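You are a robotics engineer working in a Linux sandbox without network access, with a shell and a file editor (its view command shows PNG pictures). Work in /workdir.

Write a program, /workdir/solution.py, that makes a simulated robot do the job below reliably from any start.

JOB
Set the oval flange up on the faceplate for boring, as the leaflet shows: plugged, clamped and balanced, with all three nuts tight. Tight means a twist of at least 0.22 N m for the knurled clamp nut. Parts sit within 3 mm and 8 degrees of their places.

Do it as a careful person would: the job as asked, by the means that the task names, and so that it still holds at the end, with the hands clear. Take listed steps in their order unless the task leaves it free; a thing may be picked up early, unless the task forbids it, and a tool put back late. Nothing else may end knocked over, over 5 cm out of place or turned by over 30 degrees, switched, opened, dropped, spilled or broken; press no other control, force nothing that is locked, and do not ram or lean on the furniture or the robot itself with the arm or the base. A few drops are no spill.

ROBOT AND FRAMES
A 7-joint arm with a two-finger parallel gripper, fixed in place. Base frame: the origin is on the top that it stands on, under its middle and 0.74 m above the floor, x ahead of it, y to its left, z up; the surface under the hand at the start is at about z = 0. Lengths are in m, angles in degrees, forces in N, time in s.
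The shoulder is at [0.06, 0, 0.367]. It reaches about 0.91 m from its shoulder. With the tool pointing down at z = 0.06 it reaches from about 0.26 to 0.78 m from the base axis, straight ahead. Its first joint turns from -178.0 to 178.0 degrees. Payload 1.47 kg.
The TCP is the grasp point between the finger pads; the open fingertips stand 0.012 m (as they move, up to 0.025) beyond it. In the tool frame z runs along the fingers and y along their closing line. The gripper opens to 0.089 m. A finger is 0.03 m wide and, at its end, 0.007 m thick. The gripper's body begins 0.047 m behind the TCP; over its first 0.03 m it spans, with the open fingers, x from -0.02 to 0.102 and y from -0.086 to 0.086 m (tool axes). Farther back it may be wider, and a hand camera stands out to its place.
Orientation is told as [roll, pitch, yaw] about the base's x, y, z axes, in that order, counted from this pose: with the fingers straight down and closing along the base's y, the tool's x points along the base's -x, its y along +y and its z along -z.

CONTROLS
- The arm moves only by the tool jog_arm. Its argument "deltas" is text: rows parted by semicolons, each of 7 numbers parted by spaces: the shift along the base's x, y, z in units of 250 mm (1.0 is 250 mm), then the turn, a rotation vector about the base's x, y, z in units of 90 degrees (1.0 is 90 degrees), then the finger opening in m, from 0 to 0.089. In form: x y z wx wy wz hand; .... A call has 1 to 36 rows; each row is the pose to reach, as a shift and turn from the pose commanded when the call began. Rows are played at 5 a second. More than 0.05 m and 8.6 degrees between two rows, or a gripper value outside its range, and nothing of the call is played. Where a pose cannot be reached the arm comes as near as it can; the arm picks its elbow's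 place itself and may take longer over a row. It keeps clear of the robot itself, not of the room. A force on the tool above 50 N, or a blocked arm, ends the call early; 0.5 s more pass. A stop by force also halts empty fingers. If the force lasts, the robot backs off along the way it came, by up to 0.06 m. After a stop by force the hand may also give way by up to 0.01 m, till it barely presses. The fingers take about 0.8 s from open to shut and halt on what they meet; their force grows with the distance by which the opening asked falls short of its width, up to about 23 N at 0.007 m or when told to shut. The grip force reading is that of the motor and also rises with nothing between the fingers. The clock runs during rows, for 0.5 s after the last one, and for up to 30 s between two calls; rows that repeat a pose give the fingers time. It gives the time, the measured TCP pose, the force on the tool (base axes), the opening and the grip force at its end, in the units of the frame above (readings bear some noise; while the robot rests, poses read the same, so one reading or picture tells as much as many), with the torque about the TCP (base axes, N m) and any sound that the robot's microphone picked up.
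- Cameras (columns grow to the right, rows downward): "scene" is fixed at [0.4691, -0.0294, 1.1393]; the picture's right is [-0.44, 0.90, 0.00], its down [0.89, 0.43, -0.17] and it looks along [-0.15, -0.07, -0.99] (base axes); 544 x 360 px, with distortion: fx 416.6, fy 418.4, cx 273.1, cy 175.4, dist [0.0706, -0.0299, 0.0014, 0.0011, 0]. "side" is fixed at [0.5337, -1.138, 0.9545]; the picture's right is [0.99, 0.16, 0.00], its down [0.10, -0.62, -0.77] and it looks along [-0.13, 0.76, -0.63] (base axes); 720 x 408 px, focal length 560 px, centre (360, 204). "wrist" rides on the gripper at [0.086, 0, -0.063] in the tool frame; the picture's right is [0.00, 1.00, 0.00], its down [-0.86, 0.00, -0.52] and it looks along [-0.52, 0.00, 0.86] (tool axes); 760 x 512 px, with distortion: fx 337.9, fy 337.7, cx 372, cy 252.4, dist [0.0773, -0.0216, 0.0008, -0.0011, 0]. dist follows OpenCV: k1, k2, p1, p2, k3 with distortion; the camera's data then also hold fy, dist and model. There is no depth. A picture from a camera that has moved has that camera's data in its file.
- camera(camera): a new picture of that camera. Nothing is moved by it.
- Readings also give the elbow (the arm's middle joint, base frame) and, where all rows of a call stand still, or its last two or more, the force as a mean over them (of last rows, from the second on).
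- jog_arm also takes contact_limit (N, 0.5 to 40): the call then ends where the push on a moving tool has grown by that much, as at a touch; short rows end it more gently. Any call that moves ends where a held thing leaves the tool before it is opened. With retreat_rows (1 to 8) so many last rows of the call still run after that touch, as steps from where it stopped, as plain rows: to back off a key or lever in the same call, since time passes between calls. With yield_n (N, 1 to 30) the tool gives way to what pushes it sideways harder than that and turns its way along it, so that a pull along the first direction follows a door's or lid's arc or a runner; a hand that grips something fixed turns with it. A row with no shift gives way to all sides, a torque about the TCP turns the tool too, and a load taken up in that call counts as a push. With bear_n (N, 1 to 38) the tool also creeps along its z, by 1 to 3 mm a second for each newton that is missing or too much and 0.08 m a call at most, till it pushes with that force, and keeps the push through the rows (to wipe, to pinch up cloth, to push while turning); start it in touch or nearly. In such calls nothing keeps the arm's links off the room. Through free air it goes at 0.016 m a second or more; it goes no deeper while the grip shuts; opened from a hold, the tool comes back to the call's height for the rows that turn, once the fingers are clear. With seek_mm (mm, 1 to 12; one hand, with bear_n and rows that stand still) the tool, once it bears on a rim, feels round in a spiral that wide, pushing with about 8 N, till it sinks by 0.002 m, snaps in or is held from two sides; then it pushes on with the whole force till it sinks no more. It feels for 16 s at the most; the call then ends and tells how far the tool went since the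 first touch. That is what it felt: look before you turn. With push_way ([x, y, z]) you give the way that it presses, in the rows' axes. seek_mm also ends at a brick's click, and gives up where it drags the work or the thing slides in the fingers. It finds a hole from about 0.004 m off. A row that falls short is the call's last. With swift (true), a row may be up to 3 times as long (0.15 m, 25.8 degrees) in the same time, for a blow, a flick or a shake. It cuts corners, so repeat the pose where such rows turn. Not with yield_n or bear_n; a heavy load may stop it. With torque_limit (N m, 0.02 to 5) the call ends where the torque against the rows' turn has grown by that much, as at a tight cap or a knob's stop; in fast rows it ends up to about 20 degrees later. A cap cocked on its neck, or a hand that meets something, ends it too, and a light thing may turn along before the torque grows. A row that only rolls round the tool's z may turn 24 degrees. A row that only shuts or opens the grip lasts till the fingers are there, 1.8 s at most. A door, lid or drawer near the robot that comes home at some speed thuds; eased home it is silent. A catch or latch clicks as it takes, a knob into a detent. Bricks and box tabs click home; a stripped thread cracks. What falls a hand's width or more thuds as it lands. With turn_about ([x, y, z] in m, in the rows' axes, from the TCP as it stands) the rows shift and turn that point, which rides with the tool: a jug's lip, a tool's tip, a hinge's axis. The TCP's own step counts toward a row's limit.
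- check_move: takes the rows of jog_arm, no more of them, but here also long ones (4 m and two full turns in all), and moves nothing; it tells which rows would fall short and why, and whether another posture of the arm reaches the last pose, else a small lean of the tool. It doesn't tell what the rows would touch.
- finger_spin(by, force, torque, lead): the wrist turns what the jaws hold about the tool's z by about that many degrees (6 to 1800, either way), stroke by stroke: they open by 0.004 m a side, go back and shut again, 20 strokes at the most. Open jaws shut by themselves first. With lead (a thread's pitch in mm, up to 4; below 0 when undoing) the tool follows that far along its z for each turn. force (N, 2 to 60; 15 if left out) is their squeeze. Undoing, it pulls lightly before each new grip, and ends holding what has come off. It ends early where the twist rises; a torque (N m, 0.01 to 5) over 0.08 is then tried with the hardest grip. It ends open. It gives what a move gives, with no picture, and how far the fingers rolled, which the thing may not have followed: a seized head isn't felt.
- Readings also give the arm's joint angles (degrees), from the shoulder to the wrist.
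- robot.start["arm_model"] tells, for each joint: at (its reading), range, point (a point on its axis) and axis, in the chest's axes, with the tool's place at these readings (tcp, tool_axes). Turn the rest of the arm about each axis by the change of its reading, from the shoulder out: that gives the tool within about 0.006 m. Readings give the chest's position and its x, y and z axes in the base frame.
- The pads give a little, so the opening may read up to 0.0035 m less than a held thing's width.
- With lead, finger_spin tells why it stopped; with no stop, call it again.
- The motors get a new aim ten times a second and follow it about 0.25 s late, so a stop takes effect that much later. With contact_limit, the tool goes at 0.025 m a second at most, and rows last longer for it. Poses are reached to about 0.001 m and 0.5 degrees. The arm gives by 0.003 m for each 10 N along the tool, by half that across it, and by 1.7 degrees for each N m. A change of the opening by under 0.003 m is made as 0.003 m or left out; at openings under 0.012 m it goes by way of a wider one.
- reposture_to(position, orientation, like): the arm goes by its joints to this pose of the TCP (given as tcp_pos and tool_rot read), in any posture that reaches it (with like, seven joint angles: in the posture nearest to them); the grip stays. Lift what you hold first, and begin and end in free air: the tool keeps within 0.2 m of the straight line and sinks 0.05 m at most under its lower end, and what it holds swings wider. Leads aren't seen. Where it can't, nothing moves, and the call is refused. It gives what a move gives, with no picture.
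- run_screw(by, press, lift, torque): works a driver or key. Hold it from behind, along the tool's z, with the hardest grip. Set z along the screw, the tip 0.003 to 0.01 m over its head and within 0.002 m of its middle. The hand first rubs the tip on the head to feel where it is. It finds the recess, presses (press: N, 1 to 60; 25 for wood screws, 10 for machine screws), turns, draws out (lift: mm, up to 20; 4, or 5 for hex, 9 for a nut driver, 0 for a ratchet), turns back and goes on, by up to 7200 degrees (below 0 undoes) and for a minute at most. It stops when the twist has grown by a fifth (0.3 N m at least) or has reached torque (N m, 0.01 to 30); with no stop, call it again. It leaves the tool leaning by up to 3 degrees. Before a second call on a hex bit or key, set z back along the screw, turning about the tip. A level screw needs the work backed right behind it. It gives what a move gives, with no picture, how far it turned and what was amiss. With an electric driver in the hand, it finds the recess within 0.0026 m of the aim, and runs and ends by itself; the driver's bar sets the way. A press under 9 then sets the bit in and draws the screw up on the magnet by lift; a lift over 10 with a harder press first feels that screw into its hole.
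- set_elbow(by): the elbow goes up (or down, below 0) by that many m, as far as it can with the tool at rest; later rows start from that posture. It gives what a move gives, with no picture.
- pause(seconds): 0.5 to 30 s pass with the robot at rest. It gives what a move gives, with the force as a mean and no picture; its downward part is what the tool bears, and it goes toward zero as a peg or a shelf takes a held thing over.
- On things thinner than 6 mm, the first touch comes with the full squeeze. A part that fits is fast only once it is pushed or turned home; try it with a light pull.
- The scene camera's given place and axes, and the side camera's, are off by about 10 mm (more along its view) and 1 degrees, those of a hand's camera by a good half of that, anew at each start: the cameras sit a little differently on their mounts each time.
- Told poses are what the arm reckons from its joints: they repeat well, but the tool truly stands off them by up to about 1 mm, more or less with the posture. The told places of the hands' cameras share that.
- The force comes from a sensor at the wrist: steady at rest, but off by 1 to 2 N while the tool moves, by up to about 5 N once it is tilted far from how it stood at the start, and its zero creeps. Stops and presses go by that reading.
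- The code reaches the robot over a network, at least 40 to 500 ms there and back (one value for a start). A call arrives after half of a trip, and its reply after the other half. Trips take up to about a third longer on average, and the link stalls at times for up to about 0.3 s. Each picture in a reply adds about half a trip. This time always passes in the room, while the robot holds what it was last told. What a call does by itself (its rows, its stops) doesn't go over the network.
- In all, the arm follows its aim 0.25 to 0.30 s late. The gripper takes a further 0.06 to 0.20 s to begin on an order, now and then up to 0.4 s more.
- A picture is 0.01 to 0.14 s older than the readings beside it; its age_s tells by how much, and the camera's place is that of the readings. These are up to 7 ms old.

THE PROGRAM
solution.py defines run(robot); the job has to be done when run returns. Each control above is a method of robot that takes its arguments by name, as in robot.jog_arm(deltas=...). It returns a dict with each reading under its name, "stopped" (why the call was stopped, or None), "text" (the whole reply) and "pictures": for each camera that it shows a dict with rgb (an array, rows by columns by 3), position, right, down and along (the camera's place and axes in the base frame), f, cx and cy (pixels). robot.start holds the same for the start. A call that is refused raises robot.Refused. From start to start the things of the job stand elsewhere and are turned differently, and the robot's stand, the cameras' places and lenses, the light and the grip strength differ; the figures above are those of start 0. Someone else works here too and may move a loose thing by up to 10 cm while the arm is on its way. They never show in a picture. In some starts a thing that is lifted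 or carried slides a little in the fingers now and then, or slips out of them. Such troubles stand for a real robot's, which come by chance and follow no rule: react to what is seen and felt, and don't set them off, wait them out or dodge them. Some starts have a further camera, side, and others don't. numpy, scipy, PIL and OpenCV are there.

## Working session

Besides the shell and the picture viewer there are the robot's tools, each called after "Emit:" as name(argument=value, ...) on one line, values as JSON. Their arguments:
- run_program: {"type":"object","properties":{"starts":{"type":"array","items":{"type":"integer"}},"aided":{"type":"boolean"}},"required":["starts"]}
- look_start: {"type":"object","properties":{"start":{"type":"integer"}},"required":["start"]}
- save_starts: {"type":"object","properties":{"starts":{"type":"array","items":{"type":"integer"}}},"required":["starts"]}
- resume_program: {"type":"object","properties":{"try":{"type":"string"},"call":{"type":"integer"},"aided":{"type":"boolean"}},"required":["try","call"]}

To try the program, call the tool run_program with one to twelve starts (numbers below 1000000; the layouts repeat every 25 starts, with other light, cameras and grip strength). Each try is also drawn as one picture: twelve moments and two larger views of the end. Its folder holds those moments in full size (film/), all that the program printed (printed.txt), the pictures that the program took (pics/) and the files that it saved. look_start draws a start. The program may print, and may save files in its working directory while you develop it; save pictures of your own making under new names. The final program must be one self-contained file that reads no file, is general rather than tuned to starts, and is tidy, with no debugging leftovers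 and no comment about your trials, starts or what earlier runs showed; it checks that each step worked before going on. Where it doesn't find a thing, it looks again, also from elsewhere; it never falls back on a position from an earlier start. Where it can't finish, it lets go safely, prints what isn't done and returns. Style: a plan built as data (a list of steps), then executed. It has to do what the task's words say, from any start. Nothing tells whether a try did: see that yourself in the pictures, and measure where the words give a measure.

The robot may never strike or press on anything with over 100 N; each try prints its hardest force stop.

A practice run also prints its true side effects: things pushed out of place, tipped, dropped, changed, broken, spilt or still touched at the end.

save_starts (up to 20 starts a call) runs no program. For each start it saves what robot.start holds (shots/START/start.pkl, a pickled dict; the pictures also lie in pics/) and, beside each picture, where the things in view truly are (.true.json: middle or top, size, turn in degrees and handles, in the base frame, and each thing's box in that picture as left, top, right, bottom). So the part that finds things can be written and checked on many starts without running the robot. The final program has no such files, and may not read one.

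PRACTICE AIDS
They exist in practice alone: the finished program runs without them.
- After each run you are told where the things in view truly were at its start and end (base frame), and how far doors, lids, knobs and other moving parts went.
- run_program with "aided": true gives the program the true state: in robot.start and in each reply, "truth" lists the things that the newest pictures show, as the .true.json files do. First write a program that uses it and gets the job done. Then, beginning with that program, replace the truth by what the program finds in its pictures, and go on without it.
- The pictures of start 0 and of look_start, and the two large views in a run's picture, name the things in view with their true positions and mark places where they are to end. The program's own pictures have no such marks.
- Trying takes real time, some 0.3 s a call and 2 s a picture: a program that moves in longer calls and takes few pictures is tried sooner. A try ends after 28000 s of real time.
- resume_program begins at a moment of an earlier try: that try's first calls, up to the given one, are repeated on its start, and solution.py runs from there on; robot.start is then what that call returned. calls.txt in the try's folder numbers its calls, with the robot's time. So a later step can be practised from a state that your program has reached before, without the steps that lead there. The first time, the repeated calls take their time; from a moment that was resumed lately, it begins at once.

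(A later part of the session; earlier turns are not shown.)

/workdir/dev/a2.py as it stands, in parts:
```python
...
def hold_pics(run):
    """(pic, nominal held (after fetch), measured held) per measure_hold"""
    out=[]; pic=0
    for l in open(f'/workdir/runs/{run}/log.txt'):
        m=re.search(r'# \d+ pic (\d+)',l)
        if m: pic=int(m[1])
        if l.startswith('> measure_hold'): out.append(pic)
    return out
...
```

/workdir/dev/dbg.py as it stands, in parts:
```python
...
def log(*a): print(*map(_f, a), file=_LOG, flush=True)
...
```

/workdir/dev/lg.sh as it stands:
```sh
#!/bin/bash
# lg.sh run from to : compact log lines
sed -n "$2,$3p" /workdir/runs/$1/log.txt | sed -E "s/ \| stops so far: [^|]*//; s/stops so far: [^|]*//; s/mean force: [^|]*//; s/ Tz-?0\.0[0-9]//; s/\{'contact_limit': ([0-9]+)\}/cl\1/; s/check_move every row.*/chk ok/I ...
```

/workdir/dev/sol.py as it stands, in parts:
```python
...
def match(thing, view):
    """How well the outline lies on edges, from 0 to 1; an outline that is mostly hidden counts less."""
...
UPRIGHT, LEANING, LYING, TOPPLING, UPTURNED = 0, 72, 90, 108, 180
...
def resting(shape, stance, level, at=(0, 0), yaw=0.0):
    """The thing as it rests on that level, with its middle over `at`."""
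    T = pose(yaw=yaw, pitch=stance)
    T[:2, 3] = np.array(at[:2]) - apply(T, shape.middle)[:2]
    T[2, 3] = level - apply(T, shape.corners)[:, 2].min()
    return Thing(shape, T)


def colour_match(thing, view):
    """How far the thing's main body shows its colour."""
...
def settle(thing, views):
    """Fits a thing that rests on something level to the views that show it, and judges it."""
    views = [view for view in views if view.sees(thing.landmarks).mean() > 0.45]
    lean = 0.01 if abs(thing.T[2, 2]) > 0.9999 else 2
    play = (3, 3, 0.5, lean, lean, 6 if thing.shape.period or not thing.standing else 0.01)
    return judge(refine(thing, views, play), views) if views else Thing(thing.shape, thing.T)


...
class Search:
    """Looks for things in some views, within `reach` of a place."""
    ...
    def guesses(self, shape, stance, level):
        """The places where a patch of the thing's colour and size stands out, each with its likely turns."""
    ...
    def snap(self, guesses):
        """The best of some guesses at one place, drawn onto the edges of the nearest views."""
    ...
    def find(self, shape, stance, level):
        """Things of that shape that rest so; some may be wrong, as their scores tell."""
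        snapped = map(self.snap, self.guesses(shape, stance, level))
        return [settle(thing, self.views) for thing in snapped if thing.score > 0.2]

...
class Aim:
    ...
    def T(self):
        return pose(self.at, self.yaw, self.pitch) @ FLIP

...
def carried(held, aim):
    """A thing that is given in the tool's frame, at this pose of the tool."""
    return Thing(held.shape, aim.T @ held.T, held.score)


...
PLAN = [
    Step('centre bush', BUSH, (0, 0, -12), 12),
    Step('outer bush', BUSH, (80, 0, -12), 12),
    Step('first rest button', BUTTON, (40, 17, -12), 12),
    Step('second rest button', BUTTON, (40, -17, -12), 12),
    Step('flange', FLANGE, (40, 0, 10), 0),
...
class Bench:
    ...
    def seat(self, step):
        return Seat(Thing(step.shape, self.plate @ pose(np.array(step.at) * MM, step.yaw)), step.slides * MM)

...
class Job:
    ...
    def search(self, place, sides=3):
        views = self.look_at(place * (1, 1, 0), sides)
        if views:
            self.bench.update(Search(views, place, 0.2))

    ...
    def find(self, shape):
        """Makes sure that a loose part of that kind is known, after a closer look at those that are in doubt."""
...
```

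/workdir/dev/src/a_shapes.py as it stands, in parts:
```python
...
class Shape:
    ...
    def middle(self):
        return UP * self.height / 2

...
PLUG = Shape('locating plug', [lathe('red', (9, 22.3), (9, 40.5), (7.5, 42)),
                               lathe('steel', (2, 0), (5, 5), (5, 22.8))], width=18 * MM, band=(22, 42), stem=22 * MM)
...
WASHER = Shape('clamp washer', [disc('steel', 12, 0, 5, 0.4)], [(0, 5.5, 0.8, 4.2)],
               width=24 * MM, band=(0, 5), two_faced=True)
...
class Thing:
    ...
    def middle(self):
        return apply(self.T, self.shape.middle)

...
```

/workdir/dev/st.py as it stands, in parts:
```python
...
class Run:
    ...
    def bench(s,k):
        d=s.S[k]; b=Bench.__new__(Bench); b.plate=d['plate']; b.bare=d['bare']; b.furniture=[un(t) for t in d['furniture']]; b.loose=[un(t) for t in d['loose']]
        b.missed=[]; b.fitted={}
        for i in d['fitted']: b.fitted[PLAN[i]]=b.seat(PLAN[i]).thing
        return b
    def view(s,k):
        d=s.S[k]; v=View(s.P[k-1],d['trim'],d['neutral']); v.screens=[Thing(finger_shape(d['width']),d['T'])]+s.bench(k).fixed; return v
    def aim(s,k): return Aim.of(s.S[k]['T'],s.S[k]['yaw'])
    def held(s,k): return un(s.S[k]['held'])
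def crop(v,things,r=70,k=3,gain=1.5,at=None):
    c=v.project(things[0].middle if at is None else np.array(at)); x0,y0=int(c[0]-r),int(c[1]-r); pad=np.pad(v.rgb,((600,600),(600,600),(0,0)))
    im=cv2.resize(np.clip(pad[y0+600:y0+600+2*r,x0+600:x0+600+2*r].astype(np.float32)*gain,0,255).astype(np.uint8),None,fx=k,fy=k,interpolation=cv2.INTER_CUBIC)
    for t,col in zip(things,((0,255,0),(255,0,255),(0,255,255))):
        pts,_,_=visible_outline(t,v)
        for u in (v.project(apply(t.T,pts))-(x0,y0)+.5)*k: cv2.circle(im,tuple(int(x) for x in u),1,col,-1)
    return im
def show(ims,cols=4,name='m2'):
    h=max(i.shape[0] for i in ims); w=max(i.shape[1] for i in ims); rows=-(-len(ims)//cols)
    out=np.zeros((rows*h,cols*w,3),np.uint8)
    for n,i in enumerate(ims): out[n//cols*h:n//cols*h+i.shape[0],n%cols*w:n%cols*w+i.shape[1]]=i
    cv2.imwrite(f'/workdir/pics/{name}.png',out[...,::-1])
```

```bash
awk '{print $2}' /tmp/mem.txt | sort -n | tail -1; cd /workdir/runs; for r in 015_*; do echo $r $(tail -1 $r/log.txt | cut -c1-200) leant=$(grep -c leant $r/log.txt); done; cd ../dev; grep -n '^[>!F]' ../runs/015_start102/log.txt | cut -c1-260 | sed -n '28,75p'
```

```text
2976
015_start102 END real 850.00 cpu 105.97 rss 401 {'jog_arm': 477.90034675598145, 'reposture_to': 6.7713305950164795, 'camera': 141.3879337310791, 'check_move': 102.07048797607422} leant=0
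015_start104 END real 1297.95 cpu 120.77 rss 401 {'jog_arm': 870.3913187980652, 'reposture_to': 3.3058948516845703, 'camera': 188.09167456626892, 'check_move': 98.52086019515991} leant=0
015_start105 END real 3064.92 cpu 314.48 rss 404 {'jog_arm': 1886.2854328155518, 'reposture_to': 29.320250511169434, 'camera': 427.272025346756, 'check_move': 360.97556138038635} leant=0
015_start106 END real 3709.22 cpu 358.80 rss 404 {'jog_arm': 1375.5470049381256, 'reposture_to': 3.1309218406677246, 'camera': 311.98246669769287, 'check_move': 337.33267545700073, 'finger_spin': 1304.372046947479 leant=0
015_start107 ! fetch weight nut Trouble no clamp nut can be reached leant=0
015_start108 END real 2209.23 cpu 69.22 rss 408 {'jog_arm': 864.7795672416687, 'reposture_to': 6.423226594924927, 'camera': 167.33766841888428, 'check_move': 71.37147641181946, 'finger_spin': 942.5645136833191} leant=0
015_start110 END real 2408.33 cpu 77.33 rss 400 {'jog_arm': 1083.0840520858765, 'reposture_to': 3.1128194332122803, 'camera': 206.60850024223328, 'check_move': 94.59780073165894, 'finger_spin': 919.0495433807373} leant=0
015_start111 END real 2251.52 cpu 101.01 rss 406 {'jog_arm': 974.9000661373138, 'reposture_to': 3.255671739578247, 'camera': 180.06404066085815, 'check_move': 90.21209120750427, 'finger_spin': 892.7267153263092} leant=0
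93:> choose first rest button = Grasp(3.1 button([478.2 276.6 10.9] z[-0.0, -0.0, 1.0] y0 s0.77) Aim([478.2 276.6 38.4] y280 tw247 p0.0) o30)  
98:> recognise button([478.2 276.6 10.9] z[-0.0, -0.0, 1.0] y0 s0.77) = button([478.2 276.2 10.8] z[-0.0, -0.0, 1.0] y0 s0.68)  
102:> fetch first rest button = None button([0.0 0.0 27.5] z[-0.0, -0.0, -1.0] y100 s0.00) 
106:> measure_hold  = None button([-3.2 0.5 27.8] z[0.53, 0.0, -0.85] y99 s0.67) 
111:> measure_hold  = None button([-0.2 0.2 27.8] z[0.01, 0.0, -1.0] y100 s0.64) 
115:> measure_hold  = None button([-0.1 0.2 27.7] z[0.01, 0.0, -1.0] y100 s0.66) 
116:> line_up seat = Aim([518.4 -176.6 72.6] y60 tw81 p0.3) 0.0mm  
118:> lower Aim([518.4 -176.6 72.6] y60 tw81 p0.3) 0.0mm 6 = 0.1mm  
122:> inspect 1 off [0.6 -0.6 -0.2] tilt0 s0.67
123:> check first rest button = True  
124:> do first rest button = None  cpu4
125:> choose second rest button = Grasp(3.3 button([322.1 -301.0 10.7] z[0.0, 0.0, 1.0] y0 s0.75) Aim([322.1 -301.0 38.2] y130 tw179 p0.0) o30)  
130:> recognise button([322.1 -301.0 10.7] z[0.0, 0.0, 1.0] y0 s0.75) = button([322.3 -300.9 10.7] z[0.0, -0.0, 1.0] y0 s0.79)  
134:> fetch second rest button = None button([-0.0 0.0 27.5] z[0.0, -0.0, -1.0] y-50 s0.00) 
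138:> measure_hold  = None button([-0.1 0.3 27.2] z[0.01, 0.0, -1.0] y-50 s0.69) 
139:> line_up seat = Aim([493.7 -200.1 72.1] y210 tw235 p0.4) 0.0mm  
141:> lower Aim([493.7 -200.1 72.1] y210 tw235 p0.4) 0.0mm 6 = -0.2mm  
145:> inspect 1 off [0.3 0.1 -0.3] tilt0 s0.67
146:> check second rest button = True  
147:> do second rest button = None  cpu2
148:> choose flange = Grasp(1.1 flange([496.2 -4.9 14.0] z[-0.0, 0.0, 1.0] y124 s0.76) Aim([496.2 -4.9 38.0] y180 tw181 p0.0) o44)  
153:> recognise flange([496.2 -4.9 14.0] z[-0.0, 0.0, 1.0] y124 s0.76) = flange([496.5 -5.0 14.2] z[0.0, 0.0, 1.0] y124 s0.58)  
157:> fetch flange = None flange([0.0 0.0 24.1] z[-0.0, -0.0, -1.0] y-124 s0.00) 
161:> measure_hold  = None flange([-0.6 0.3 24.3] z[0.0, 0.0, -1.0] y-124 s0.57) 
162:> line_up seat = Aim([506.2 -187.7 94.2] y191 tw214 p0.2) 0.0mm  
164:> lower Aim([506.2 -187.7 94.2] y191 tw214 p0.2) 0.0mm 6 = -0.5mm  
168:> inspect 1 off [0.3 0.6 0.2] tilt0 s0.58
178:> inspect 3 off [-0.4 0.7 0.4] tilt1 s0.77
179:> check flange = True  
180:> do flange = None  cpu2
181:> choose centre plug = Grasp(0.9 plug([423.1 127.9 20.9] z[0.0, -0.0, 1.0] y-0 s0.80) Aim([423.1 127.9 48.4] y170 tw151 p0.0) o30)  
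186:> recognise plug([423.1 127.9 20.9] z[0.0, -0.0, 1.0] y-0 s0.80) = plug([423.1 127.8 20.9] z[0.0, -0.0, 1.0] y-0 s0.83)  
190:! fetch centre plug Trouble the locating plug has left the fingers
201:> update  = None plu78* plu74 pos62 pos56 cla91 cla89 wei96 wei95 was83 was82 was80 nut91 nut83 nut82 lacking [] cpu9
202:> search [422.8 127.3 119.3] = None  cpu9
203:> recover centre plug the locating plug has left the fingers = None  cpu9
204:> choose centre plug = Grasp(1.3 plug([353.7 96.4 21.1] z[0.0, -0.0, 1.0] y-0 s0.74) Aim([353.7 96.4 48.6] y200 tw182 p0.0) o30)  
209:> recognise plug([353.7 96.4 21.1] z[0.0, -0.0, 1.0] y-0 s0.74) = plug([353.6 96.3 21.0] z[0.0, -0.0, 1.0] y0 s0.80)  
213:> fetch centre plug = None plug([-0.0 -0.0 27.5] z[0.0, 0.0, -1.0] y20 s0.00) 
217:> measure_hold  = None plug([0.0 0.5 28.4] z[-0.0, -0.0, -1.0] y20 s0.74) 
218:> line_up seat = Aim([478.2 -159.9 95.3] y150 tw171 p-0.2) 0.0mm  
220:> lower Aim([478.2 -159.9 95.3] y150 tw171 p-0.2) 0.0mm 6 = -2.0mm  
224:> inspect 1 off [-0.0 0.2 -0.2] tilt0 s0.94
225:> check centre plug = True  
226:> do centre plug = None  cpu11
227:> choose outer plug = Grasp(9.7 plug([431.0 150.8 9.1] z[0.42, 0.91, -0.01] y-116 s0.78) Aim([432.2 153.4 31.5] y245 tw223 p20.0) o24)  
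232:> recognise plug([431.0 150.8 9.1] z[0.42, 0.91, -0.01] y-116 s0.78) = plug([431.0 150.4 9.2] z[0.4, 0.92, 0.0] y94 s0.79)  
236:> fetch outer plug = None plug([-10.3 -0.0 20.2] z[0.94, -0.0, 0.35] y-180 s0.00) 
```

```bash
cd /workdir/runs; ls -la --time-style=full-iso 015_*/log.txt | cut -c30-; ls -la --time-style=full-iso 015_start107 | head; ls -l --time-style=full-iso 015_start107/pics | awk '{print $7,$9}' | sed -n '2p;20p;60p;100p;150p;200p;$p'; cd ../dev; grep -n '^[>!F]' ../runs/015_start107/log.txt | cut -c1-240 | tail -32; sed -n '1~20p' /tmp/mem.txt | tr '\n' ';'
```

```text
64 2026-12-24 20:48:57.150770269 +0000 015_start102/log.txt
01 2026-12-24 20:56:52.670748914 +0000 015_start104/log.txt
14 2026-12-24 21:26:15.958669727 +0000 015_start105/log.txt
67 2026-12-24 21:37:04.426640605 +0000 015_start106/log.txt
91 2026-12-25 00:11:46.802223743 +0000 015_start107/log.txt
35 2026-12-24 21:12:04.254707976 +0000 015_start108/log.txt
96 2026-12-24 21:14:52.254700431 +0000 015_start110/log.txt
44 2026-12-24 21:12:18.766707324 +0000 015_start111/log.txt
total 380
drwxr-xr-x  4 agent agent   4096 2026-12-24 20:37:19.414801603 +0000 .
drwxr-xr-x 52 agent agent   4096 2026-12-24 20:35:14.258807224 +0000 ..
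drwxr-xr-x  2 agent agent  36864 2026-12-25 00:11:46.807274234 +0000 .link
-rw-r--r--  1 agent agent  93191 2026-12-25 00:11:46.802223743 +0000 log.txt
drwxr-xr-x  2 agent agent  16384 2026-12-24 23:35:32.028922540 +0000 pics
-rw-r--r--  1 agent agent    848 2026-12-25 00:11:46.802223743 +0000 printed.txt
-rw-r--r--  1 agent agent  97872 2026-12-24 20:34:46.176332262 +0000 solution.py
-rw-r--r--  1 agent agent 122442 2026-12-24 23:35:32.057397676 +0000 states.pkl
00:00:00.000000000 000_scene.json
00:00:00.000000000 019_wrist.json
00:00:00.000000000 123_wrist.json
00:00:00.000000000 223_wrist.json
00:00:00.000000000 343_wrist.json
00:00:00.000000000 468_wrist.json
00:00:00.000000000 707_wrist.png
898:> choose weight nut = None  cpu798
899:! fetch weight nut Trouble no clamp nut can be reached
901:> inspect 1 off [-0.9 -0.3 0.2] tilt0 s0.89
912:> inspect 3 off [-0.6 -0.0 1.0] tilt0 s0.89
913:> check weight nut = False  
914:> recover weight nut no clamp nut can be reached = None  
915:> choose weight nut = None  cpu981
916:! fetch weight nut Trouble no clamp nut can be reached
918:> inspect 1 off [-1.0 -0.3 0.2] tilt0 s0.88
929:> inspect 3 off [-0.6 -0.1 0.6] tilt0 s0.89
930:> check weight nut = False  
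931:> recover weight nut no clamp nut can be reached = None  
932:> choose weight nut = None  cpu1068
933:! fetch weight nut Trouble no clamp nut can be reached
935:> inspect 1 off [-0.8 -0.3 0.2] tilt0 s0.89
946:> inspect 3 off [-0.5 0.1 0.9] tilt0 s0.91
947:> check weight nut = False  
948:> recover weight nut no clamp nut can be reached = None  
949:> choose weight nut = None  cpu1739
950:! fetch weight nut Trouble no clamp nut can be reached
952:> inspect 1 off [-1.0 -0.2 0.1] tilt0 s0.89
963:> inspect 3 off [-0.5 0.1 0.8] tilt0 s0.90
964:> check weight nut = False  
965:> recover weight nut no clamp nut can be reached = None  
966:> choose weight nut = None  cpu1707
967:! fetch weight nut Trouble no clamp nut can be reached
969:> inspect 1 off [-0.9 -0.4 0.2] tilt0 s0.89
980:> inspect 3 off [-0.4 0.1 0.8] tilt0 s0.90
981:> check weight nut = False  
982:> recover weight nut no clamp nut can be reached = None  
983:> choose weight nut = None  cpu2174
984:! fetch weight nut Trouble no clamp nut can be reached
20:33 346 1.00;20:43 2964 0.67;20:53 2636 0.77;21:03 2291 0.28;21:13 1652 0.71;21:23 1336 1.08;21:33 995 1.00;21:43 679 1.00;21:53 670 1.00;22:03 669 0.97;22:13 666 1.00;22:23 664 1.00;22:33 662 1.05;22:43 664 1.00;22:53 664 1.01;23:03 662 1.01;23:13 660 1.00;23:23 658 1.05;23:33 657 1.02;23:43 655 1.00;
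```

```bash
cd /workdir/dev; grep -n '^[>!F]' ../runs/015_start102/log.txt | cut -c1-240 | sed -n '76,120p'
```

```text
237:> line_up seat = None  
238:> line_up seatB = None  
243:> measure_hold  = None plug([-10.3 0.0 20.4] z[0.93, 0.0, 0.36] y-180 s0.74) 
244:> line_up seatB = Aim([359.0 -332.7 31.7] y47 tw95 p20.9) 0.0mm  
246:> lower Aim([359.0 -332.7 31.7] y47 tw95 p20.9) 0.0mm 4 = 0.1mm  
258:> update  = None pos69 pos56 cla91 cla89 wei95 wei95 was78 was75 was74 nut88 nut82 nut73 lacking ['locating plug'] cpu8
259:> search [360.5 -330.9 9.0] = None  cpu8
260:> put_down = None  cpu9
267:> update  = None pos69 pos60 cla91 cla91 wei95 wei95 was78 was75 was74 nut88 nut82 nut73 lacking ['locating plug'] cpu2
268:> search [364.7 321.0 -0.1] 2 = None  cpu3
276:> update  = None pos69 pos68 cla92 cla92 wei95 wei95 was78 was75 was74 nut88 nut82 nut73 lacking ['locating plug'] 
277:> search [223.2 123.1 -0.1] 2 = None  
284:> update  = None pos69 pos68 cla92 cla90 wei95 wei95 was78 was75 was74 nut88 nut82 nut73 lacking ['locating plug'] 
285:> search [491.9 193.6 -0.1] 2 = None  
292:> update  = None pos69 pos68 cla92 cla90 wei95 wei95 was78 was75 was74 nut88 nut82 nut81 lacking ['locating plug'] cpu3
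293:> search [513.0 -11.5 -0.1] 2 = None  cpu3
297:> update  = None pos69 pos68 cla92 cla90 wei95 wei95 was78 was75 was74 nut90 nut88 nut81 lacking ['locating plug'] 
298:> search [873.5 -245.1 -0.1] 2 = None  
305:> update  = None pos69 pos68 cla92 cla90 wei95 wei97 was74 was74 was73 nut94 nut90 nut77 lacking ['locating plug'] 
306:> search [647.2 -216.6 -0.1] 2 = None  
313:> update  = None pos68 pos63 cla92 cla90 wei95 wei97 was74 was74 was73 nut94 nut90 nut77 lacking ['locating plug'] 
314:> search [208.9 -117.3 -0.1] 2 = None  
324:> update  = None pos68 pos63 cla92 cla90 wei92 wei95 was92 was90 was87 nut91 nut90 nut88 lacking ['locating plug'] 
325:> search [576.3 -457.0 -0.1] 2 = None  
333:> update  = None pos68 pos68 cla92 cla90 wei95 wei95 was76 was76 was76 nut90 nut88 nut76 lacking ['locating plug'] cpu2
334:> search [371.4 -322.5 -0.1] 2 = None  cpu3
335:> comb 2 = None  cpu16
345:> update  = None pos68 pos63 cla92 cla92 wei95 wei95 was76 was76 was76 nut90 nut88 nut76 lacking ['locating plug'] 
346:> search [364.7 321.0 -0.1] 3 = None  
357:> update  = None pos68 pos68 cla91 cla91 wei95 wei95 was76 was76 was76 nut90 nut88 nut76 lacking ['locating plug'] 
358:> search [223.2 123.1 -0.1] 3 = None  
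369:> update  = None pos68 pos63 cla91 cla91 wei95 wei95 was76 was76 was76 nut90 nut88 nut76 lacking ['locating plug'] 
370:> search [491.9 193.6 -0.1] 3 = None  
381:> update  = None pos68 pos63 cla91 cla91 wei95 wei95 was76 was76 was76 nut90 nut88 nut82 lacking ['locating plug'] 
382:> search [513.0 -11.5 -0.1] 3 = None  
386:> update  = None pos68 pos63 cla91 cla91 wei95 wei95 was76 was76 was76 nut90 nut88 nut82 lacking ['locating plug'] 
387:> search [873.5 -245.1 -0.1] 3 = None  
397:> update  = None pos68 pos63 cla91 cla91 wei95 wei96 was76 was74 was59 nut88 nut88 nut88 lacking ['locating plug'] cpu6
398:> search [647.2 -216.6 -0.1] 3 = None  cpu6
409:> update  = None pos67 pos63 cla91 cla91 wei95 wei96 was76 was74 was59 nut88 nut88 nut88 lacking ['locating plug'] cpu4
410:> search [208.9 -117.3 -0.1] 3 = None  cpu5
420:> update  = None pos67 pos63 cla91 cla91 wei95 wei95 was91 was90 was89 nut91 nut88 nut85 lacking ['locating plug'] 
421:> search [576.3 -457.0 -0.1] 3 = None  
432:> update  = None pos72 pos63 cla91 cla91 wei95 wei95 was80 was77 was76 nut88 nut85 nut75 lacking ['locating plug'] cpu3
433:> search [371.4 -322.5 -0.1] 3 = None  cpu3
```

```bash
cd /workdir/dev; cat ../runs/015_start107/printed.txt | head -20; n=$(grep -n 'fetch weight nut' ../runs/015_start107/log.txt | head -1 | cut -d: -f1); ./lg.sh 015_start107 $((n-2)) $((n+42)) 330; grep -n 'fin ' ../runs/015_start107/log.txt | head -8 | cut -c1-330
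```

```text
first rest button: the fingers missed the rest button
flange: the oval flange has left the fingers
outer plug: the locating plug has left the fingers
second heel post: the heel post has left the fingers
first strap: the strap clamp has left the fingers
first clamp washer: the clamp washer has left the fingers
first clamp nut: the clamp nut has left the fingers
weight nut: the clamp nut does not sit right
weight nut: no clamp nut can be reached
weight nut: no clamp nut can be reached
weight nut: no clamp nut can be reached
weight nut: no clamp nut can be reached
weight nut: no clamp nut can be reached
weight nut: no clamp nut can be reached
weight nut: no clamp nut can be reached
weight nut: no clamp nut can be reached
weight nut: no clamp nut can be reached
weight nut: no clamp nut can be reached
weight nut: no clamp nut can be reached
 # 505 jog 2 t1164 [592.1 -184.7 29.7] F [-0.5 0.5 0.6] w29.5 q 116 -66 -127 99 -67 53 38 
 # 506 jog 7 t1166 [592.5 -185.6 118.8] F [-0.4 0.2 -0.9] w29.5 q 111 -58 -118 102 -60 60 36 
> fetch weight nut = None nut([-0.0 0.0 20.2] z[0.0, -0.0, -1.0] y-20 s0.00) 
 # 507 chk ok
 # 508 jog 10 t1169 [425.7 -38.0 131.6] F [-0.4 0.0 -0.8] w29.5 q 88 -40 -99 145 -61 47 52 
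 # 509 pic 116
> measure_hold = None nut([0.0 0.8 23.6] z[-0.0, -0.0, -1.0] y-20 s0.47) 
 # 510 chk ok
 # 511 jog 3 t1171 [426.3 -36.9 135.4] F [-0.6 -0.1 -1.0] w29.5 q 87 -40 -98 145 -61 47 53 
 # 512 pic 117
> measure_hold = None nut([-0.1 0.9 23.8] z[-0.0, -0.0, -1.0] y-20 s0.50) 
> line_up seat = Aim([426.6 -37.3 111.3] y165 tw171 p-0.2) 0.0mm 
 # 513 jog 3 cl6 t1173 [427.2 -36.5 120.4] F [0.1 0.0 -0.4] w29.5 q 91 -41 -103 144 -63 46 53 | stopped in row 2: touch
> lower Aim([426.6 -37.3 111.3] y165 tw171 p-0.2) 0.0mm 6 = 9.1mm 
 # 514 pic 118
> measure_hold = None nut([0.0 0.7 23.1] z[0.0, -0.0, -1.0] y-20 s0.50) 
> is_over seat = True 
 # 515 fin 1 {'by': 1800, 'lead': 1.5, 'torque': 0.35} t1193 [426.6 -37.2 118.4] F [0.0 -0.6 0.1] w18.7 q 90 -46 -101 144 -67 50 6 | fingers rolled: 130.0 | strokes: 2 | stopped: the grip shut on nothing
> screw_down = False 
 # 516 jog 2 t1194 [426.7 -37.2 118.3] F [-0.4 0.0 0.0] w36.4 q 90 -46 -101 144 -67 50 6 
 # 517 jog 3 cl15 t1197 [426.4 -36.9 178.8] F [-0.2 0.1 0.0] w36.4 q 80 -45 -86 144 -57 57 1 
 # 518 pic 119
> inspect 1 off [-0.1 0.4 0.1] tilt0 s0.52
 # 519 chk ok
 # 520 jog 19 t1202 [423.2 -73.7 253.1] F [-0.2 0.1 -0.1] w0.0 q 54 -29 -64 142 -26 56 98 
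 # 521 jog 2 t1203 [422.7 -75.5 257.5] F [-0.4 0.1 0.0] w0.0 q 51 -29 -62 142 -25 55 103 
 # 522 pic 120
 # 523 chk ok
 # 524 jog 11 t1206 [420.7 -32.6 262.2] F [-0.5 0.3 -0.3] w0.0 q 56 -38 -56 148 -46 56 68 
 # 525 pic 121
 # 526 chk ok
 # 527 jog 15 t1210 [422.1 -44.0 262.2] F [-0.4 0.2 -0.1] w0.0 q 67 -62 -70 144 -54 69 -22 
 # 528 pic 122
> inspect 3 off [-0.5 0.1 0.5] tilt0 s0.90
> check weight nut = False 
 # 529 pic 123
> inspect 1 off [-0.9 -0.3 0.2] tilt0 s0.89
 # 530 chk ok
 # 531 jog 19 t1216 [423.1 -70.0 258.4] F [-0.4 0.4 -0.2] w0.0 q 56 -31 -65 141 -30 59 83 
 # 532 jog 5 t1217 [422.5 -75.9 257.1] F [-0.4 0.0 0.1] w0.0 q 51 -29 -62 142 -25 55 103 
 # 533 pic 124
 # 534 chk ok
 # 535 jog 11 t1220 [420.8 -32.5 261.8] F [-0.4 0.1 0.0] w0.0 q 56 -38 -56 149 -47 56 68 
 # 536 pic 125
 # 537 chk ok
716:  # 476 fin 1 {'by': 1800, 'lead': 1.5, 'torque': 0.35} t849 [536.9 -85.5 117.8] F [-0.4 0.4 0.1] w44.9 q 119 -37 -128 122 -45 42 176 Tz0.01 mean force: [-0.35, 0.36, 0.06] | fingers rolled: 1010.0 | strokes: 7
717:  # 477 fin 1 {'by': 1800, 'lead': 1.5, 'torque': 0.35} t912 [536.8 -85.7 114.6] F [-0.1 0.1 -0.1] w44.9 q 120 -36 -130 123 -44 40 175 Tz0.01 mean force: [-0.07, 0.12, -0.44] | fingers rolled: 900.0 | strokes: 6
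718:  # 478 fin 1 {'by': 1800, 'lead': 1.5, 'torque': 0.35} t972 [536.9 -85.6 112.0] F [-0.2 0.2 -0.2] w45.1 q 110 -47 -118 121 -58 50 54 Tz0.01 mean force: [-0.21, 0.23, -0.24] | fingers rolled: 398.0 | strokes: 7 | stopped: the twist at the wrist rose to the torque asked for
746:  # 494 fin 1 {'by': 1800, 'lead': 1.5, 'torque': 0.35} t1054 [475.2 -147.9 117.0] F [-0.2 0.0 0.0] w44.9 q 112 -26 -134 133 -34 34 176 Tz0.01 mean force: [-0.08, 0.04, 0.03] | fingers rolled: 1040.0 | strokes: 7
747:  # 495 fin 1 {'by': 1800, 'lead': 1.5, 'torque': 0.35} t1116 [475.1 -147.6 113.9] F [-0.2 -0.1 0.0] w44.9 q 114 -25 -136 134 -33 32 175 Tz0.01 mean force: [-0.24, -0.12, -0.2] | fingers rolled: 900.0 | strokes: 6
748:  # 496 fin 1 {'by': 1800, 'lead': 1.5, 'torque': 0.35} t1152 [474.7 -148.0 112.3] F [-0.6 0.3 0.1] w45.1 q 95 -41 -116 130 -56 45 76 Tz0.01 mean force: [-0.5, 0.19, -0.05] | fingers rolled: 234.0 | strokes: 4 | stopped: it turns too hard, or the strokes slip, at about 0.33 N m
780:  # 515 fin 1 {'by': 1800, 'lead': 1.5, 'torque': 0.35} t1193 [426.6 -37.2 118.4] F [0.0 -0.6 0.1] w18.7 q 90 -46 -101 144 -67 50 6 Tz0.00 mean force: [0.39, -0.98, 0.22] | fingers rolled: 130.0 | strokes: 2 | stopped: the grip shut on nothing
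```

```bash
cd /workdir/dev; cat > t25.py <<'E'
from st import *
R=Run('015_start107'); ims=[]
for k in (116,117,118):
    v=R.view(k); h=carried(R.held(k+1) or R.held(k),R.aim(k)); ims.append(crop(v,[h],80,2,1.3))
b=R.bench(119); seat=b.seat(PLAN[-1]).thing
for k in (119,120,121,122,123):
    v=R.view(k); ims.append(crop(v,[seat],80 if k in(119,123) else 40,2 if k in(119,123) else 4,1.3))
show(ims,4)
E
python3 t25.py; grep -h -B3 'fin 1' ../runs/015_start1{06,08,10,11}/log.txt | grep '> lower' | cut -c1-100
```

```text
(no output)
```

View /workdir/pics/m2.png

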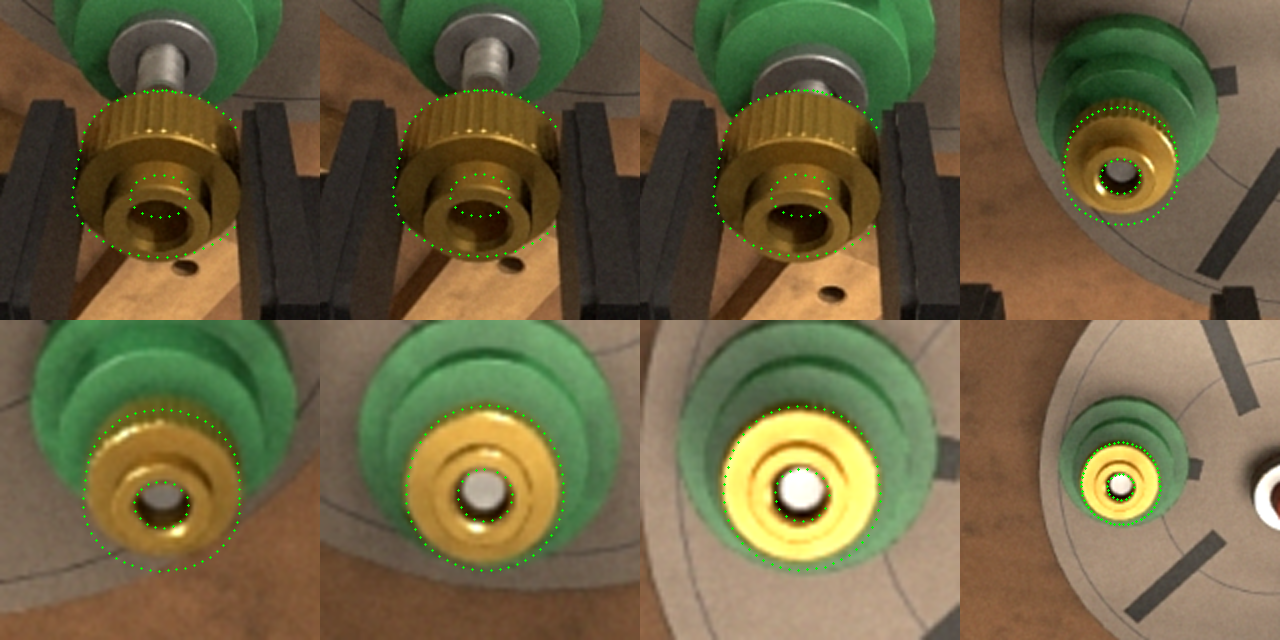

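```bash
cd /workdir/dev; ./lg.sh 015_start102 244 258 150 | grep -E 'pic|lower|jog 2 ' ; cat > t25.py <<'E'
from st import *
R=Run('015_start102'); ims=[]
ks=[k for k in sorted(R.S) if 46<=k<=49]
import re
L=open('/workdir/runs/015_start102/log.txt').read().split('\n')[243:258]
ks=[int(m[1]) for l in L if (m:=re.search(r'pic (\d+)',l))]
V=[R.view(k) for k in ks]; b=R.bench(ks[0])
t=resting(PLUG,LYING,0,(0.36,-0.33),47)
s=Search(V,t.middle,0.2)
for st in (LYING,LEANING): print(st,[(x.middle.round(3),x.T[:3,2].round(2),round(x.score,2)) for x in s.find(PLUG,st,0)])
best=s.snap([resting(PLUG,LYING,0,(0.36,-0.33),y) for y in range(0,360,15)]); best=settle(best,V); print(best.middle,best.T[:3,2],best.score,[(round(match(best,v),2),round(colour_match(best,v),2)) for v in V])
for v in V: ims.append(crop(v,[best],50,3,1.0))
print([(x[0].middle.round(3)) for x in s.guesses(PLUG,LYING,0)])
show(ims,4)
E
python3 t25.py
```

```text
> lower Aim([359.0 -332.7 31.7] y47 tw95 p20.9) 0.0mm 4 = 0.1mm 
 # 167 jog 2 t309 [359.2 -332.4 31.7] F [0.6 0.3 -0.4] w23.7 q -11 38 -29 130 -10 18 108 
 # 171 pic 44
 # 174 pic 45
 # 177 pic 46
90 [(array([ 0.345, -0.347,  0.009]), array([0.67, 0.74, 0.01]), 0.39), (array([ 0.349, -0.35 ,  0.009]), array([ 0.47,  0.88, -0.  ]), 0.24)]
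72 [(array([ 0.346, -0.347,  0.01 ]), array([0.62, 0.73, 0.3 ]), 0.35), (array([ 0.349, -0.349,  0.01 ]), array([0.45, 0.84, 0.3 ]), 0.24), (array([ 0.346, -0.346,  0.009]), array([0.65, 0.71, 0.29]), 0.35)]
[ 0.3602092  -0.33078386  0.00904301] [-0.67664021 -0.73625023 -0.00967594] 0.8036539322882401 [(0.79, 0.93), (0.82, 0.91), (0.76, 0.77)]
[array([ 0.345, -0.348,  0.009]), array([ 0.357, -0.348,  0.009])]
```

View /workdir/pics/m2.png

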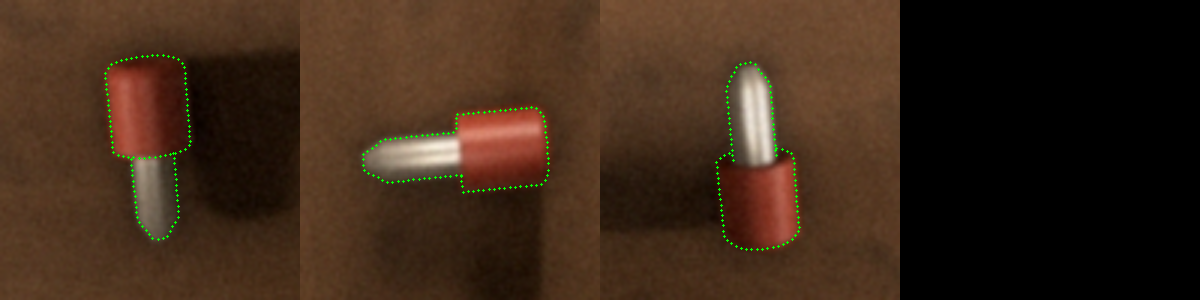

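```bash
cd /workdir/dev; grep -n '^[>!F]' ../runs/015_start104/log.txt | cut -c1-250 | grep -A14 'FORCED DROP clamp washer' | head -18;  grep -n '^[>!F]' ../runs/015_start104/log.txt | cut -c1-250 | tail -9 | head -5; cat > t25.py <<'E'
from st import *
R=Run('015_start104'); ims=[]
ks=sorted(R.S)[-4:]
V=[R.view(k) for k in ks]; b=R.bench(ks[-1])
t=[x for x in b.loose if x.shape is WASHER]; print([(x.middle,x.T[:3,2],x.score) for x in t])
for v in V: ims.append(crop(v,t,80,2,1.6))
show(ims,4)
E
python3 t25.py
```

```text
449:FORCED DROP clamp washer [516.2 -202.8 136.2]
462:> update  = None was95 was69* nut92 nut89 nut88 lacking [] cpu8
463:> search [516.2 -202.8 136.2] = None  cpu9
464:> recover second clamp washer the clamp washer has left the fingers = None  cpu9
465:> choose second clamp washer = Grasp(3.3 washer([534.7 -219.9 22.5] z[0.0, 0.0, 1.0] y-0 s0.95) Aim([534.7 -219.9 44.0] y160 tw185 p0.0) o36)  
470:> recognise washer([534.7 -219.9 22.5] z[0.0, 0.0, 1.0] y-0 s0.95) = washer([534.9 -219.4 22.5] z[0.0, 0.0, 1.0] y-0 s0.88)  
474:> fetch second clamp washer = None washer([-0.0 0.0 21.4] z[0.0, -0.0, -1.0] y-20 s0.00) 
478:> measure_hold  = None washer([-0.5 -0.6 20.9] z[-0.01, -0.0, -1.0] y-20 s0.62) 
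479:> line_up seat = Aim([404.8 -147.5 101.4] y225 tw248 p-0.3) 0.0mm  
481:> lower Aim([404.8 -147.5 101.4] y225 tw248 p-0.3) 0.0mm 6 = 1.4mm  
485:> inspect 1 off [-0.5 -0.6 -0.5] tilt0 s0.75
486:> check second clamp washer = True  
487:> do second clamp washer = None  cpu11
488:> choose weight washer = None  cpu3
489:! fetch weight washer Trouble no clamp washer can be reached
704:> recover weight washer no clamp washer can be reached = None  
705:> choose weight washer = None  cpu3
706:! fetch weight washer Trouble no clamp washer can be reached
718:> update  = None was70* nut92 nut92 nut91 lacking [] 
719:> search [514.0 -201.2 11.8] = None  
[(array([ 0.51400893, -0.20122839,  0.01181859]), array([ 0.80115813, -0.26030741, -0.53887448]), 0.6826642516991492)]
```

View /workdir/pics/m2.png

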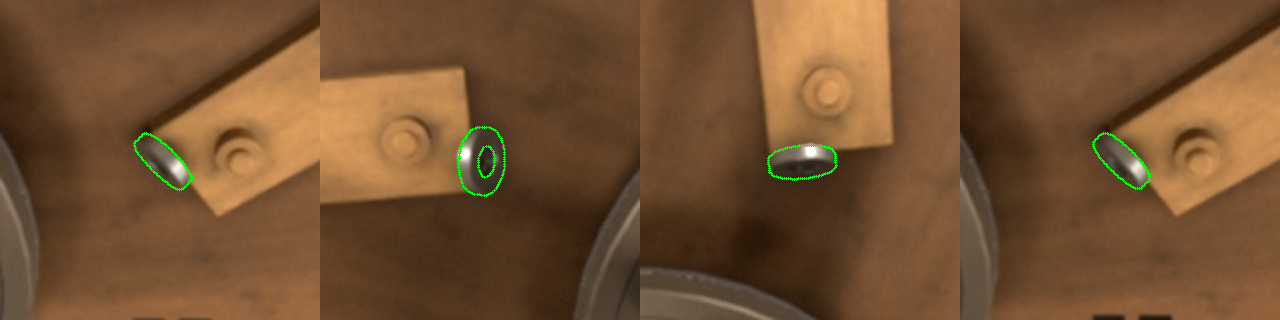

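```bash
cd /workdir/dev; n=$(grep -n 'FORCED DROP strap' ../runs/015_start105/log.txt | head -1 | cut -d: -f1); grep -n '^[>!F]' ../runs/015_start105/log.txt | awk -F: -v n=$n '$1>=n-12' | grep -v '> search\|> recover' | sed -E 's/ wei9.*lacking/ lacking/; s/ = None  ?/ /' | cut -c1-220 | head -62
```

```text
953:> check second heel post = True  
954:> do second heel post cpu9
955:> choose first strap = Grasp(3.3 clamp([375.8 33.9 5.4] z[0.0, -0.0, 1.0] y-171 s0.92) Aim([375.8 33.9 26.9] y189 tw183 p0.0) o36)  
960:> recognise clamp([375.8 33.9 5.4] z[0.0, -0.0, 1.0] y-171 s0.92) = clamp([376.4 33.0 5.4] z[-0.0, -0.0, 1.0] y-171 s0.91)  
964:> fetch first strap clamp([-0.0 -0.0 21.5] z[0.0, 0.0, -1.0] y180 s0.00) 
965:FORCED DROP strap clamp [376.4 33.0 115.9]
978:> update  cla93 lacking ['strap clamp'] 
986:> update  cla91 lacking ['strap clamp'] 
994:> update  cla94 lacking ['strap clamp'] 
1002:> update  cla94 cla51 lacking [] 
1011:> update  cla94 lacking ['strap clamp'] 
1014:> choose first strap = Grasp(3.4 clamp([379.6 176.2 4.8] z[0.0, -0.0, 1.0] y123 s0.94) Aim([379.6 176.2 26.3] y123 tw94 p0.0) o36)  
1019:> recognise clamp([379.6 176.2 4.8] z[0.0, -0.0, 1.0] y123 s0.94) = clamp([379.4 176.8 5.0] z[0.0, -0.0, 1.0] y123 s0.91)  
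1023:> fetch first strap clamp([-0.0 -0.0 21.5] z[0.0, 0.0, -1.0] y180 s0.00) 
1027:> measure_hold  clamp([0.2 0.6 21.6] z[0.0, -0.0, -1.0] y180 s0.80) 
1028:> line_up seat = Aim([274.8 -339.9 94.5] y180 tw238 p0.2) 0.0mm  
1030:> lower Aim([274.8 -339.9 94.5] y180 tw238 p0.2) 0.0mm 6 = -0.1mm  
1034:> inspect 1 off [0.3 -0.7 -0.0] tilt0 s0.90
1035:> check first strap = True  
1036:> do first strap cpu5
1043:> update  cla56 lacking [] 
1045:> comb 2 
1046:> choose second strap = Grasp(8.7 clamp([388.5 -56.9 4.8] z[0.0, 0.0, 1.0] y-179 s0.56) Aim([384.3 -56.9 28.4] y181 tw191 p10.0) o36)  
1051:> recognise clamp([388.5 -56.9 4.8] z[0.0, 0.0, 1.0] y-179 s0.56) 
1052:! fetch second strap Trouble the strap clamp is not where it was
1063:> update  lacking ['strap clamp'] 
1072:> update  lacking ['strap clamp'] 
1081:> update  lacking ['strap clamp'] 
1089:> update  lacking ['strap clamp'] 
1097:> update  cla67 lacking [] 
1100:> choose second strap = Grasp(5.0 clamp([281.7 -332.5 82.5] z[0.0, -0.0, 1.0] y-178 s0.67) Aim([287.7 -332.3 104.0] y2 tw58 p0.0) o36)  
1106:> recognise clamp([281.7 -332.5 82.5] z[0.0, -0.0, 1.0] y-178 s0.67) 
1107:! fetch second strap Trouble the strap clamp is not where it was
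1118:> update  cla50 lacking [] 
1127:> update  cla70 lacking [] 
1130:> choose second strap = Grasp(5.6 clamp([276.9 -347.7 82.2] z[0.0, 0.0, 1.0] y177 s0.70) Aim([285.9 -348.1 103.7] y177 tw234 p0.0) o36)  
1135:> recognise clamp([276.9 -347.7 82.2] z[0.0, 0.0, 1.0] y177 s0.70) = clamp([279.5 -342.4 82.2] z[0.0, 0.0, 1.0] y-180 s0.50)  
1136:! fetch second strap Trouble the strap clamp does not lie as it seemed to
1150:> update  lacking ['strap clamp'] 
1158:> update  cla47 lacking [] 
1160:> comb 2 
1161:> choose second strap = Grasp(9.2 clamp([390.4 -56.6 4.7] z[0.0, 0.0, 1.0] y-180 s0.47) Aim([386.3 -56.7 28.4] y180 tw190 p10.0) o36)  
1166:> recognise clamp([390.4 -56.6 4.7] z[0.0, 0.0, 1.0] y-180 s0.47) = clamp([390.4 -56.6 4.7] z[0.0, 0.0, 1.0] y-180 s0.47)  
1170:! fetch second strap Trouble the fingers missed the strap clamp
1181:> update  cla55 lacking [] 
1190:> update  cla55 lacking [] 
1199:> update  cla55 lacking [] 
1207:> update  cla55 lacking [] 
1215:> update  cla55 lacking [] 
1227:> update  cla55 lacking [] 
1229:> choose second strap = Grasp(6.3 clamp([286.4 -329.2 82.5] z[-0.0, -0.0, 1.0] y178 s0.55) Aim([289.4 -329.3 104.0] y178 tw234 p0.0) o36)  
1234:> recognise clamp([286.4 -329.2 82.5] z[-0.0, -0.0, 1.0] y178 s0.55) 
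1235:! fetch second strap Trouble the strap clamp is not where it was
1246:> update  cla48 lacking [] 
1255:> update  cla66 lacking [] 
1258:> choose second strap = Grasp(3.0 clamp([278.2 -351.9 82.5] z[0.0, 0.0, 1.0] y158 s0.00) Aim([278.2 -351.9 102.7] y158 tw216 p0.0) o54)  
1263:> recognise clamp([276.4 -353.5 82.4] z[0.0, 0.0, 1.0] y179 s0.66) 
1264:! fetch second strap Trouble the strap clamp is not where it was
1275:> update  lacking ['strap clamp'] 
1283:> update  cla68 lacking [] 
1286:> choose second strap = Grasp(3.9 clamp([280.7 -345.7 82.5] z[-0.0, -0.0, 1.0] y177 s0.68) Aim([280.7 -345.7 104.0] y177 tw234 p0.0) o36)  
1291:> recognise clamp([280.7 -345.7 82.5] z[-0.0, -0.0, 1.0] y177 s0.68) = clamp([279.5 -340.9 82.4] z[-0.0, -0.0, 1.0] y178 s0.51)  
```

View /workdir/runs/015_start105/film.png

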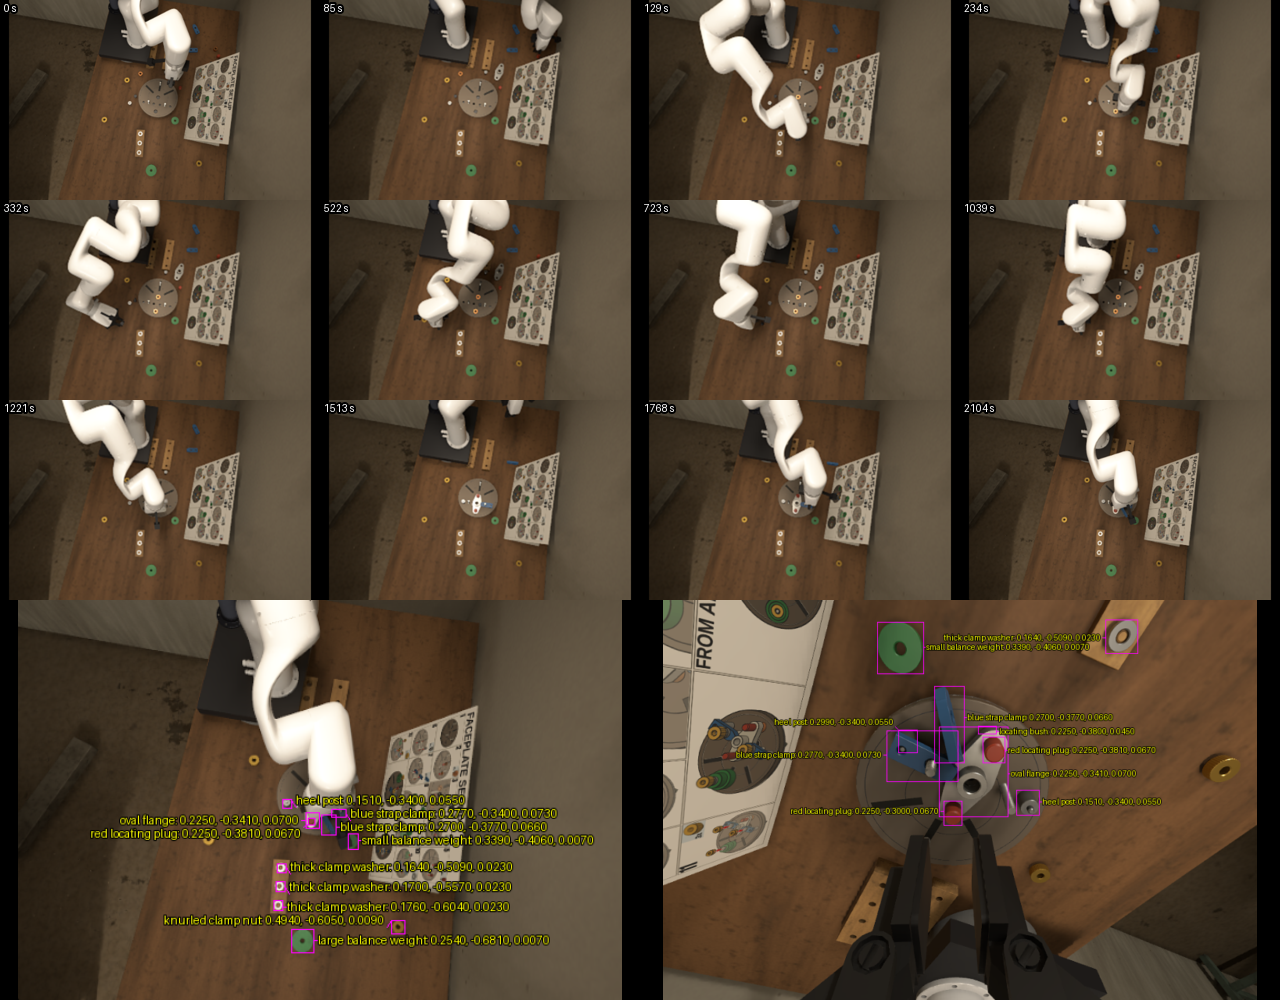

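```bash
cd /workdir/dev; cat > ev.sh <<'E'
#!/bin/bash
# ev.sh run from to : events only
grep -n '^[>!F]' /workdir/runs/$1/log.txt | awk -F: -v a=$2 -v b=$3 '$1>=a && $1<=b' | grep -v '> search\|> recover\|> do \|> comb' | sed -E 's/(> update).*( [a-z]{3}[0-9]+\*).*/\1\2/; s/(> update).* lacking/\1 lacking/; s/ = None  ?/ /; s/-0\.0\b/0/g; s/\b0\.0\b/0/g; s/ s0\.00//; s/  +/ /g' | cut -c1-${4:-200}
E
chmod +x ev.sh; ./ev.sh 015_start105 1325 1420; echo; grep -n 'FORCED\|^! ' ../runs/015_start105/log.txt | head -14 | cut -c1-110
```

```text
1325:! fetch second strap Trouble the strap clamp is not where it was
1336:> update lacking [] 
1345:> update lacking [] 
1354:> update lacking [] 
1362:> update lacking [] 
1370:> update lacking [] 
1382:> update lacking [] 
1384:> choose second strap = Grasp(3.9 clamp([276.5 -342.0 82.3] z[0, 0, 1.0] y178 s0.46) Aim([276.5 -342.0 103.9] y178 tw236 p0.0) o36) 
1389:> recognise clamp([276.5 -342.0 82.3] z[0, 0, 1.0] y178 s0.46) = clamp([279.1 -340.5 82.3] z[0, 0, 1.0] y178 s0.54) 
1393:! fetch second strap Trouble the fingers missed the strap clamp
1404:> update lacking ['strap clamp'] 
1412:> update lacking [] 

91:FORCED DROP rest button [95.8 -309.0 127.3]
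170:! fetch first rest button Trouble the rest button is not where it was
226:! fetch first rest button Trouble the rest button has left the fingers
274:FORCED DROP rest button [94.8 -330.0 116.7]
299:! fetch second rest button Trouble the fingers missed the rest button
610:! fetch second rest button Trouble the rest button has left the fingers
630:! fetch second rest button Trouble the rest button does not lie as it seemed to
644:! fetch second rest button Trouble the rest button has left the fingers
791:FORCED DROP locating plug [530.1 6.8 137.2]
855:FORCED DROP heel post [73.9 -355.1 127.9]
915:FORCED DROP heel post [71.8 -360.9 116.6]
965:FORCED DROP strap clamp [376.4 33.0 115.9]
1052:! fetch second strap Trouble the strap clamp is not where it was
1107:! fetch second strap Trouble the strap clamp is not where it was
```

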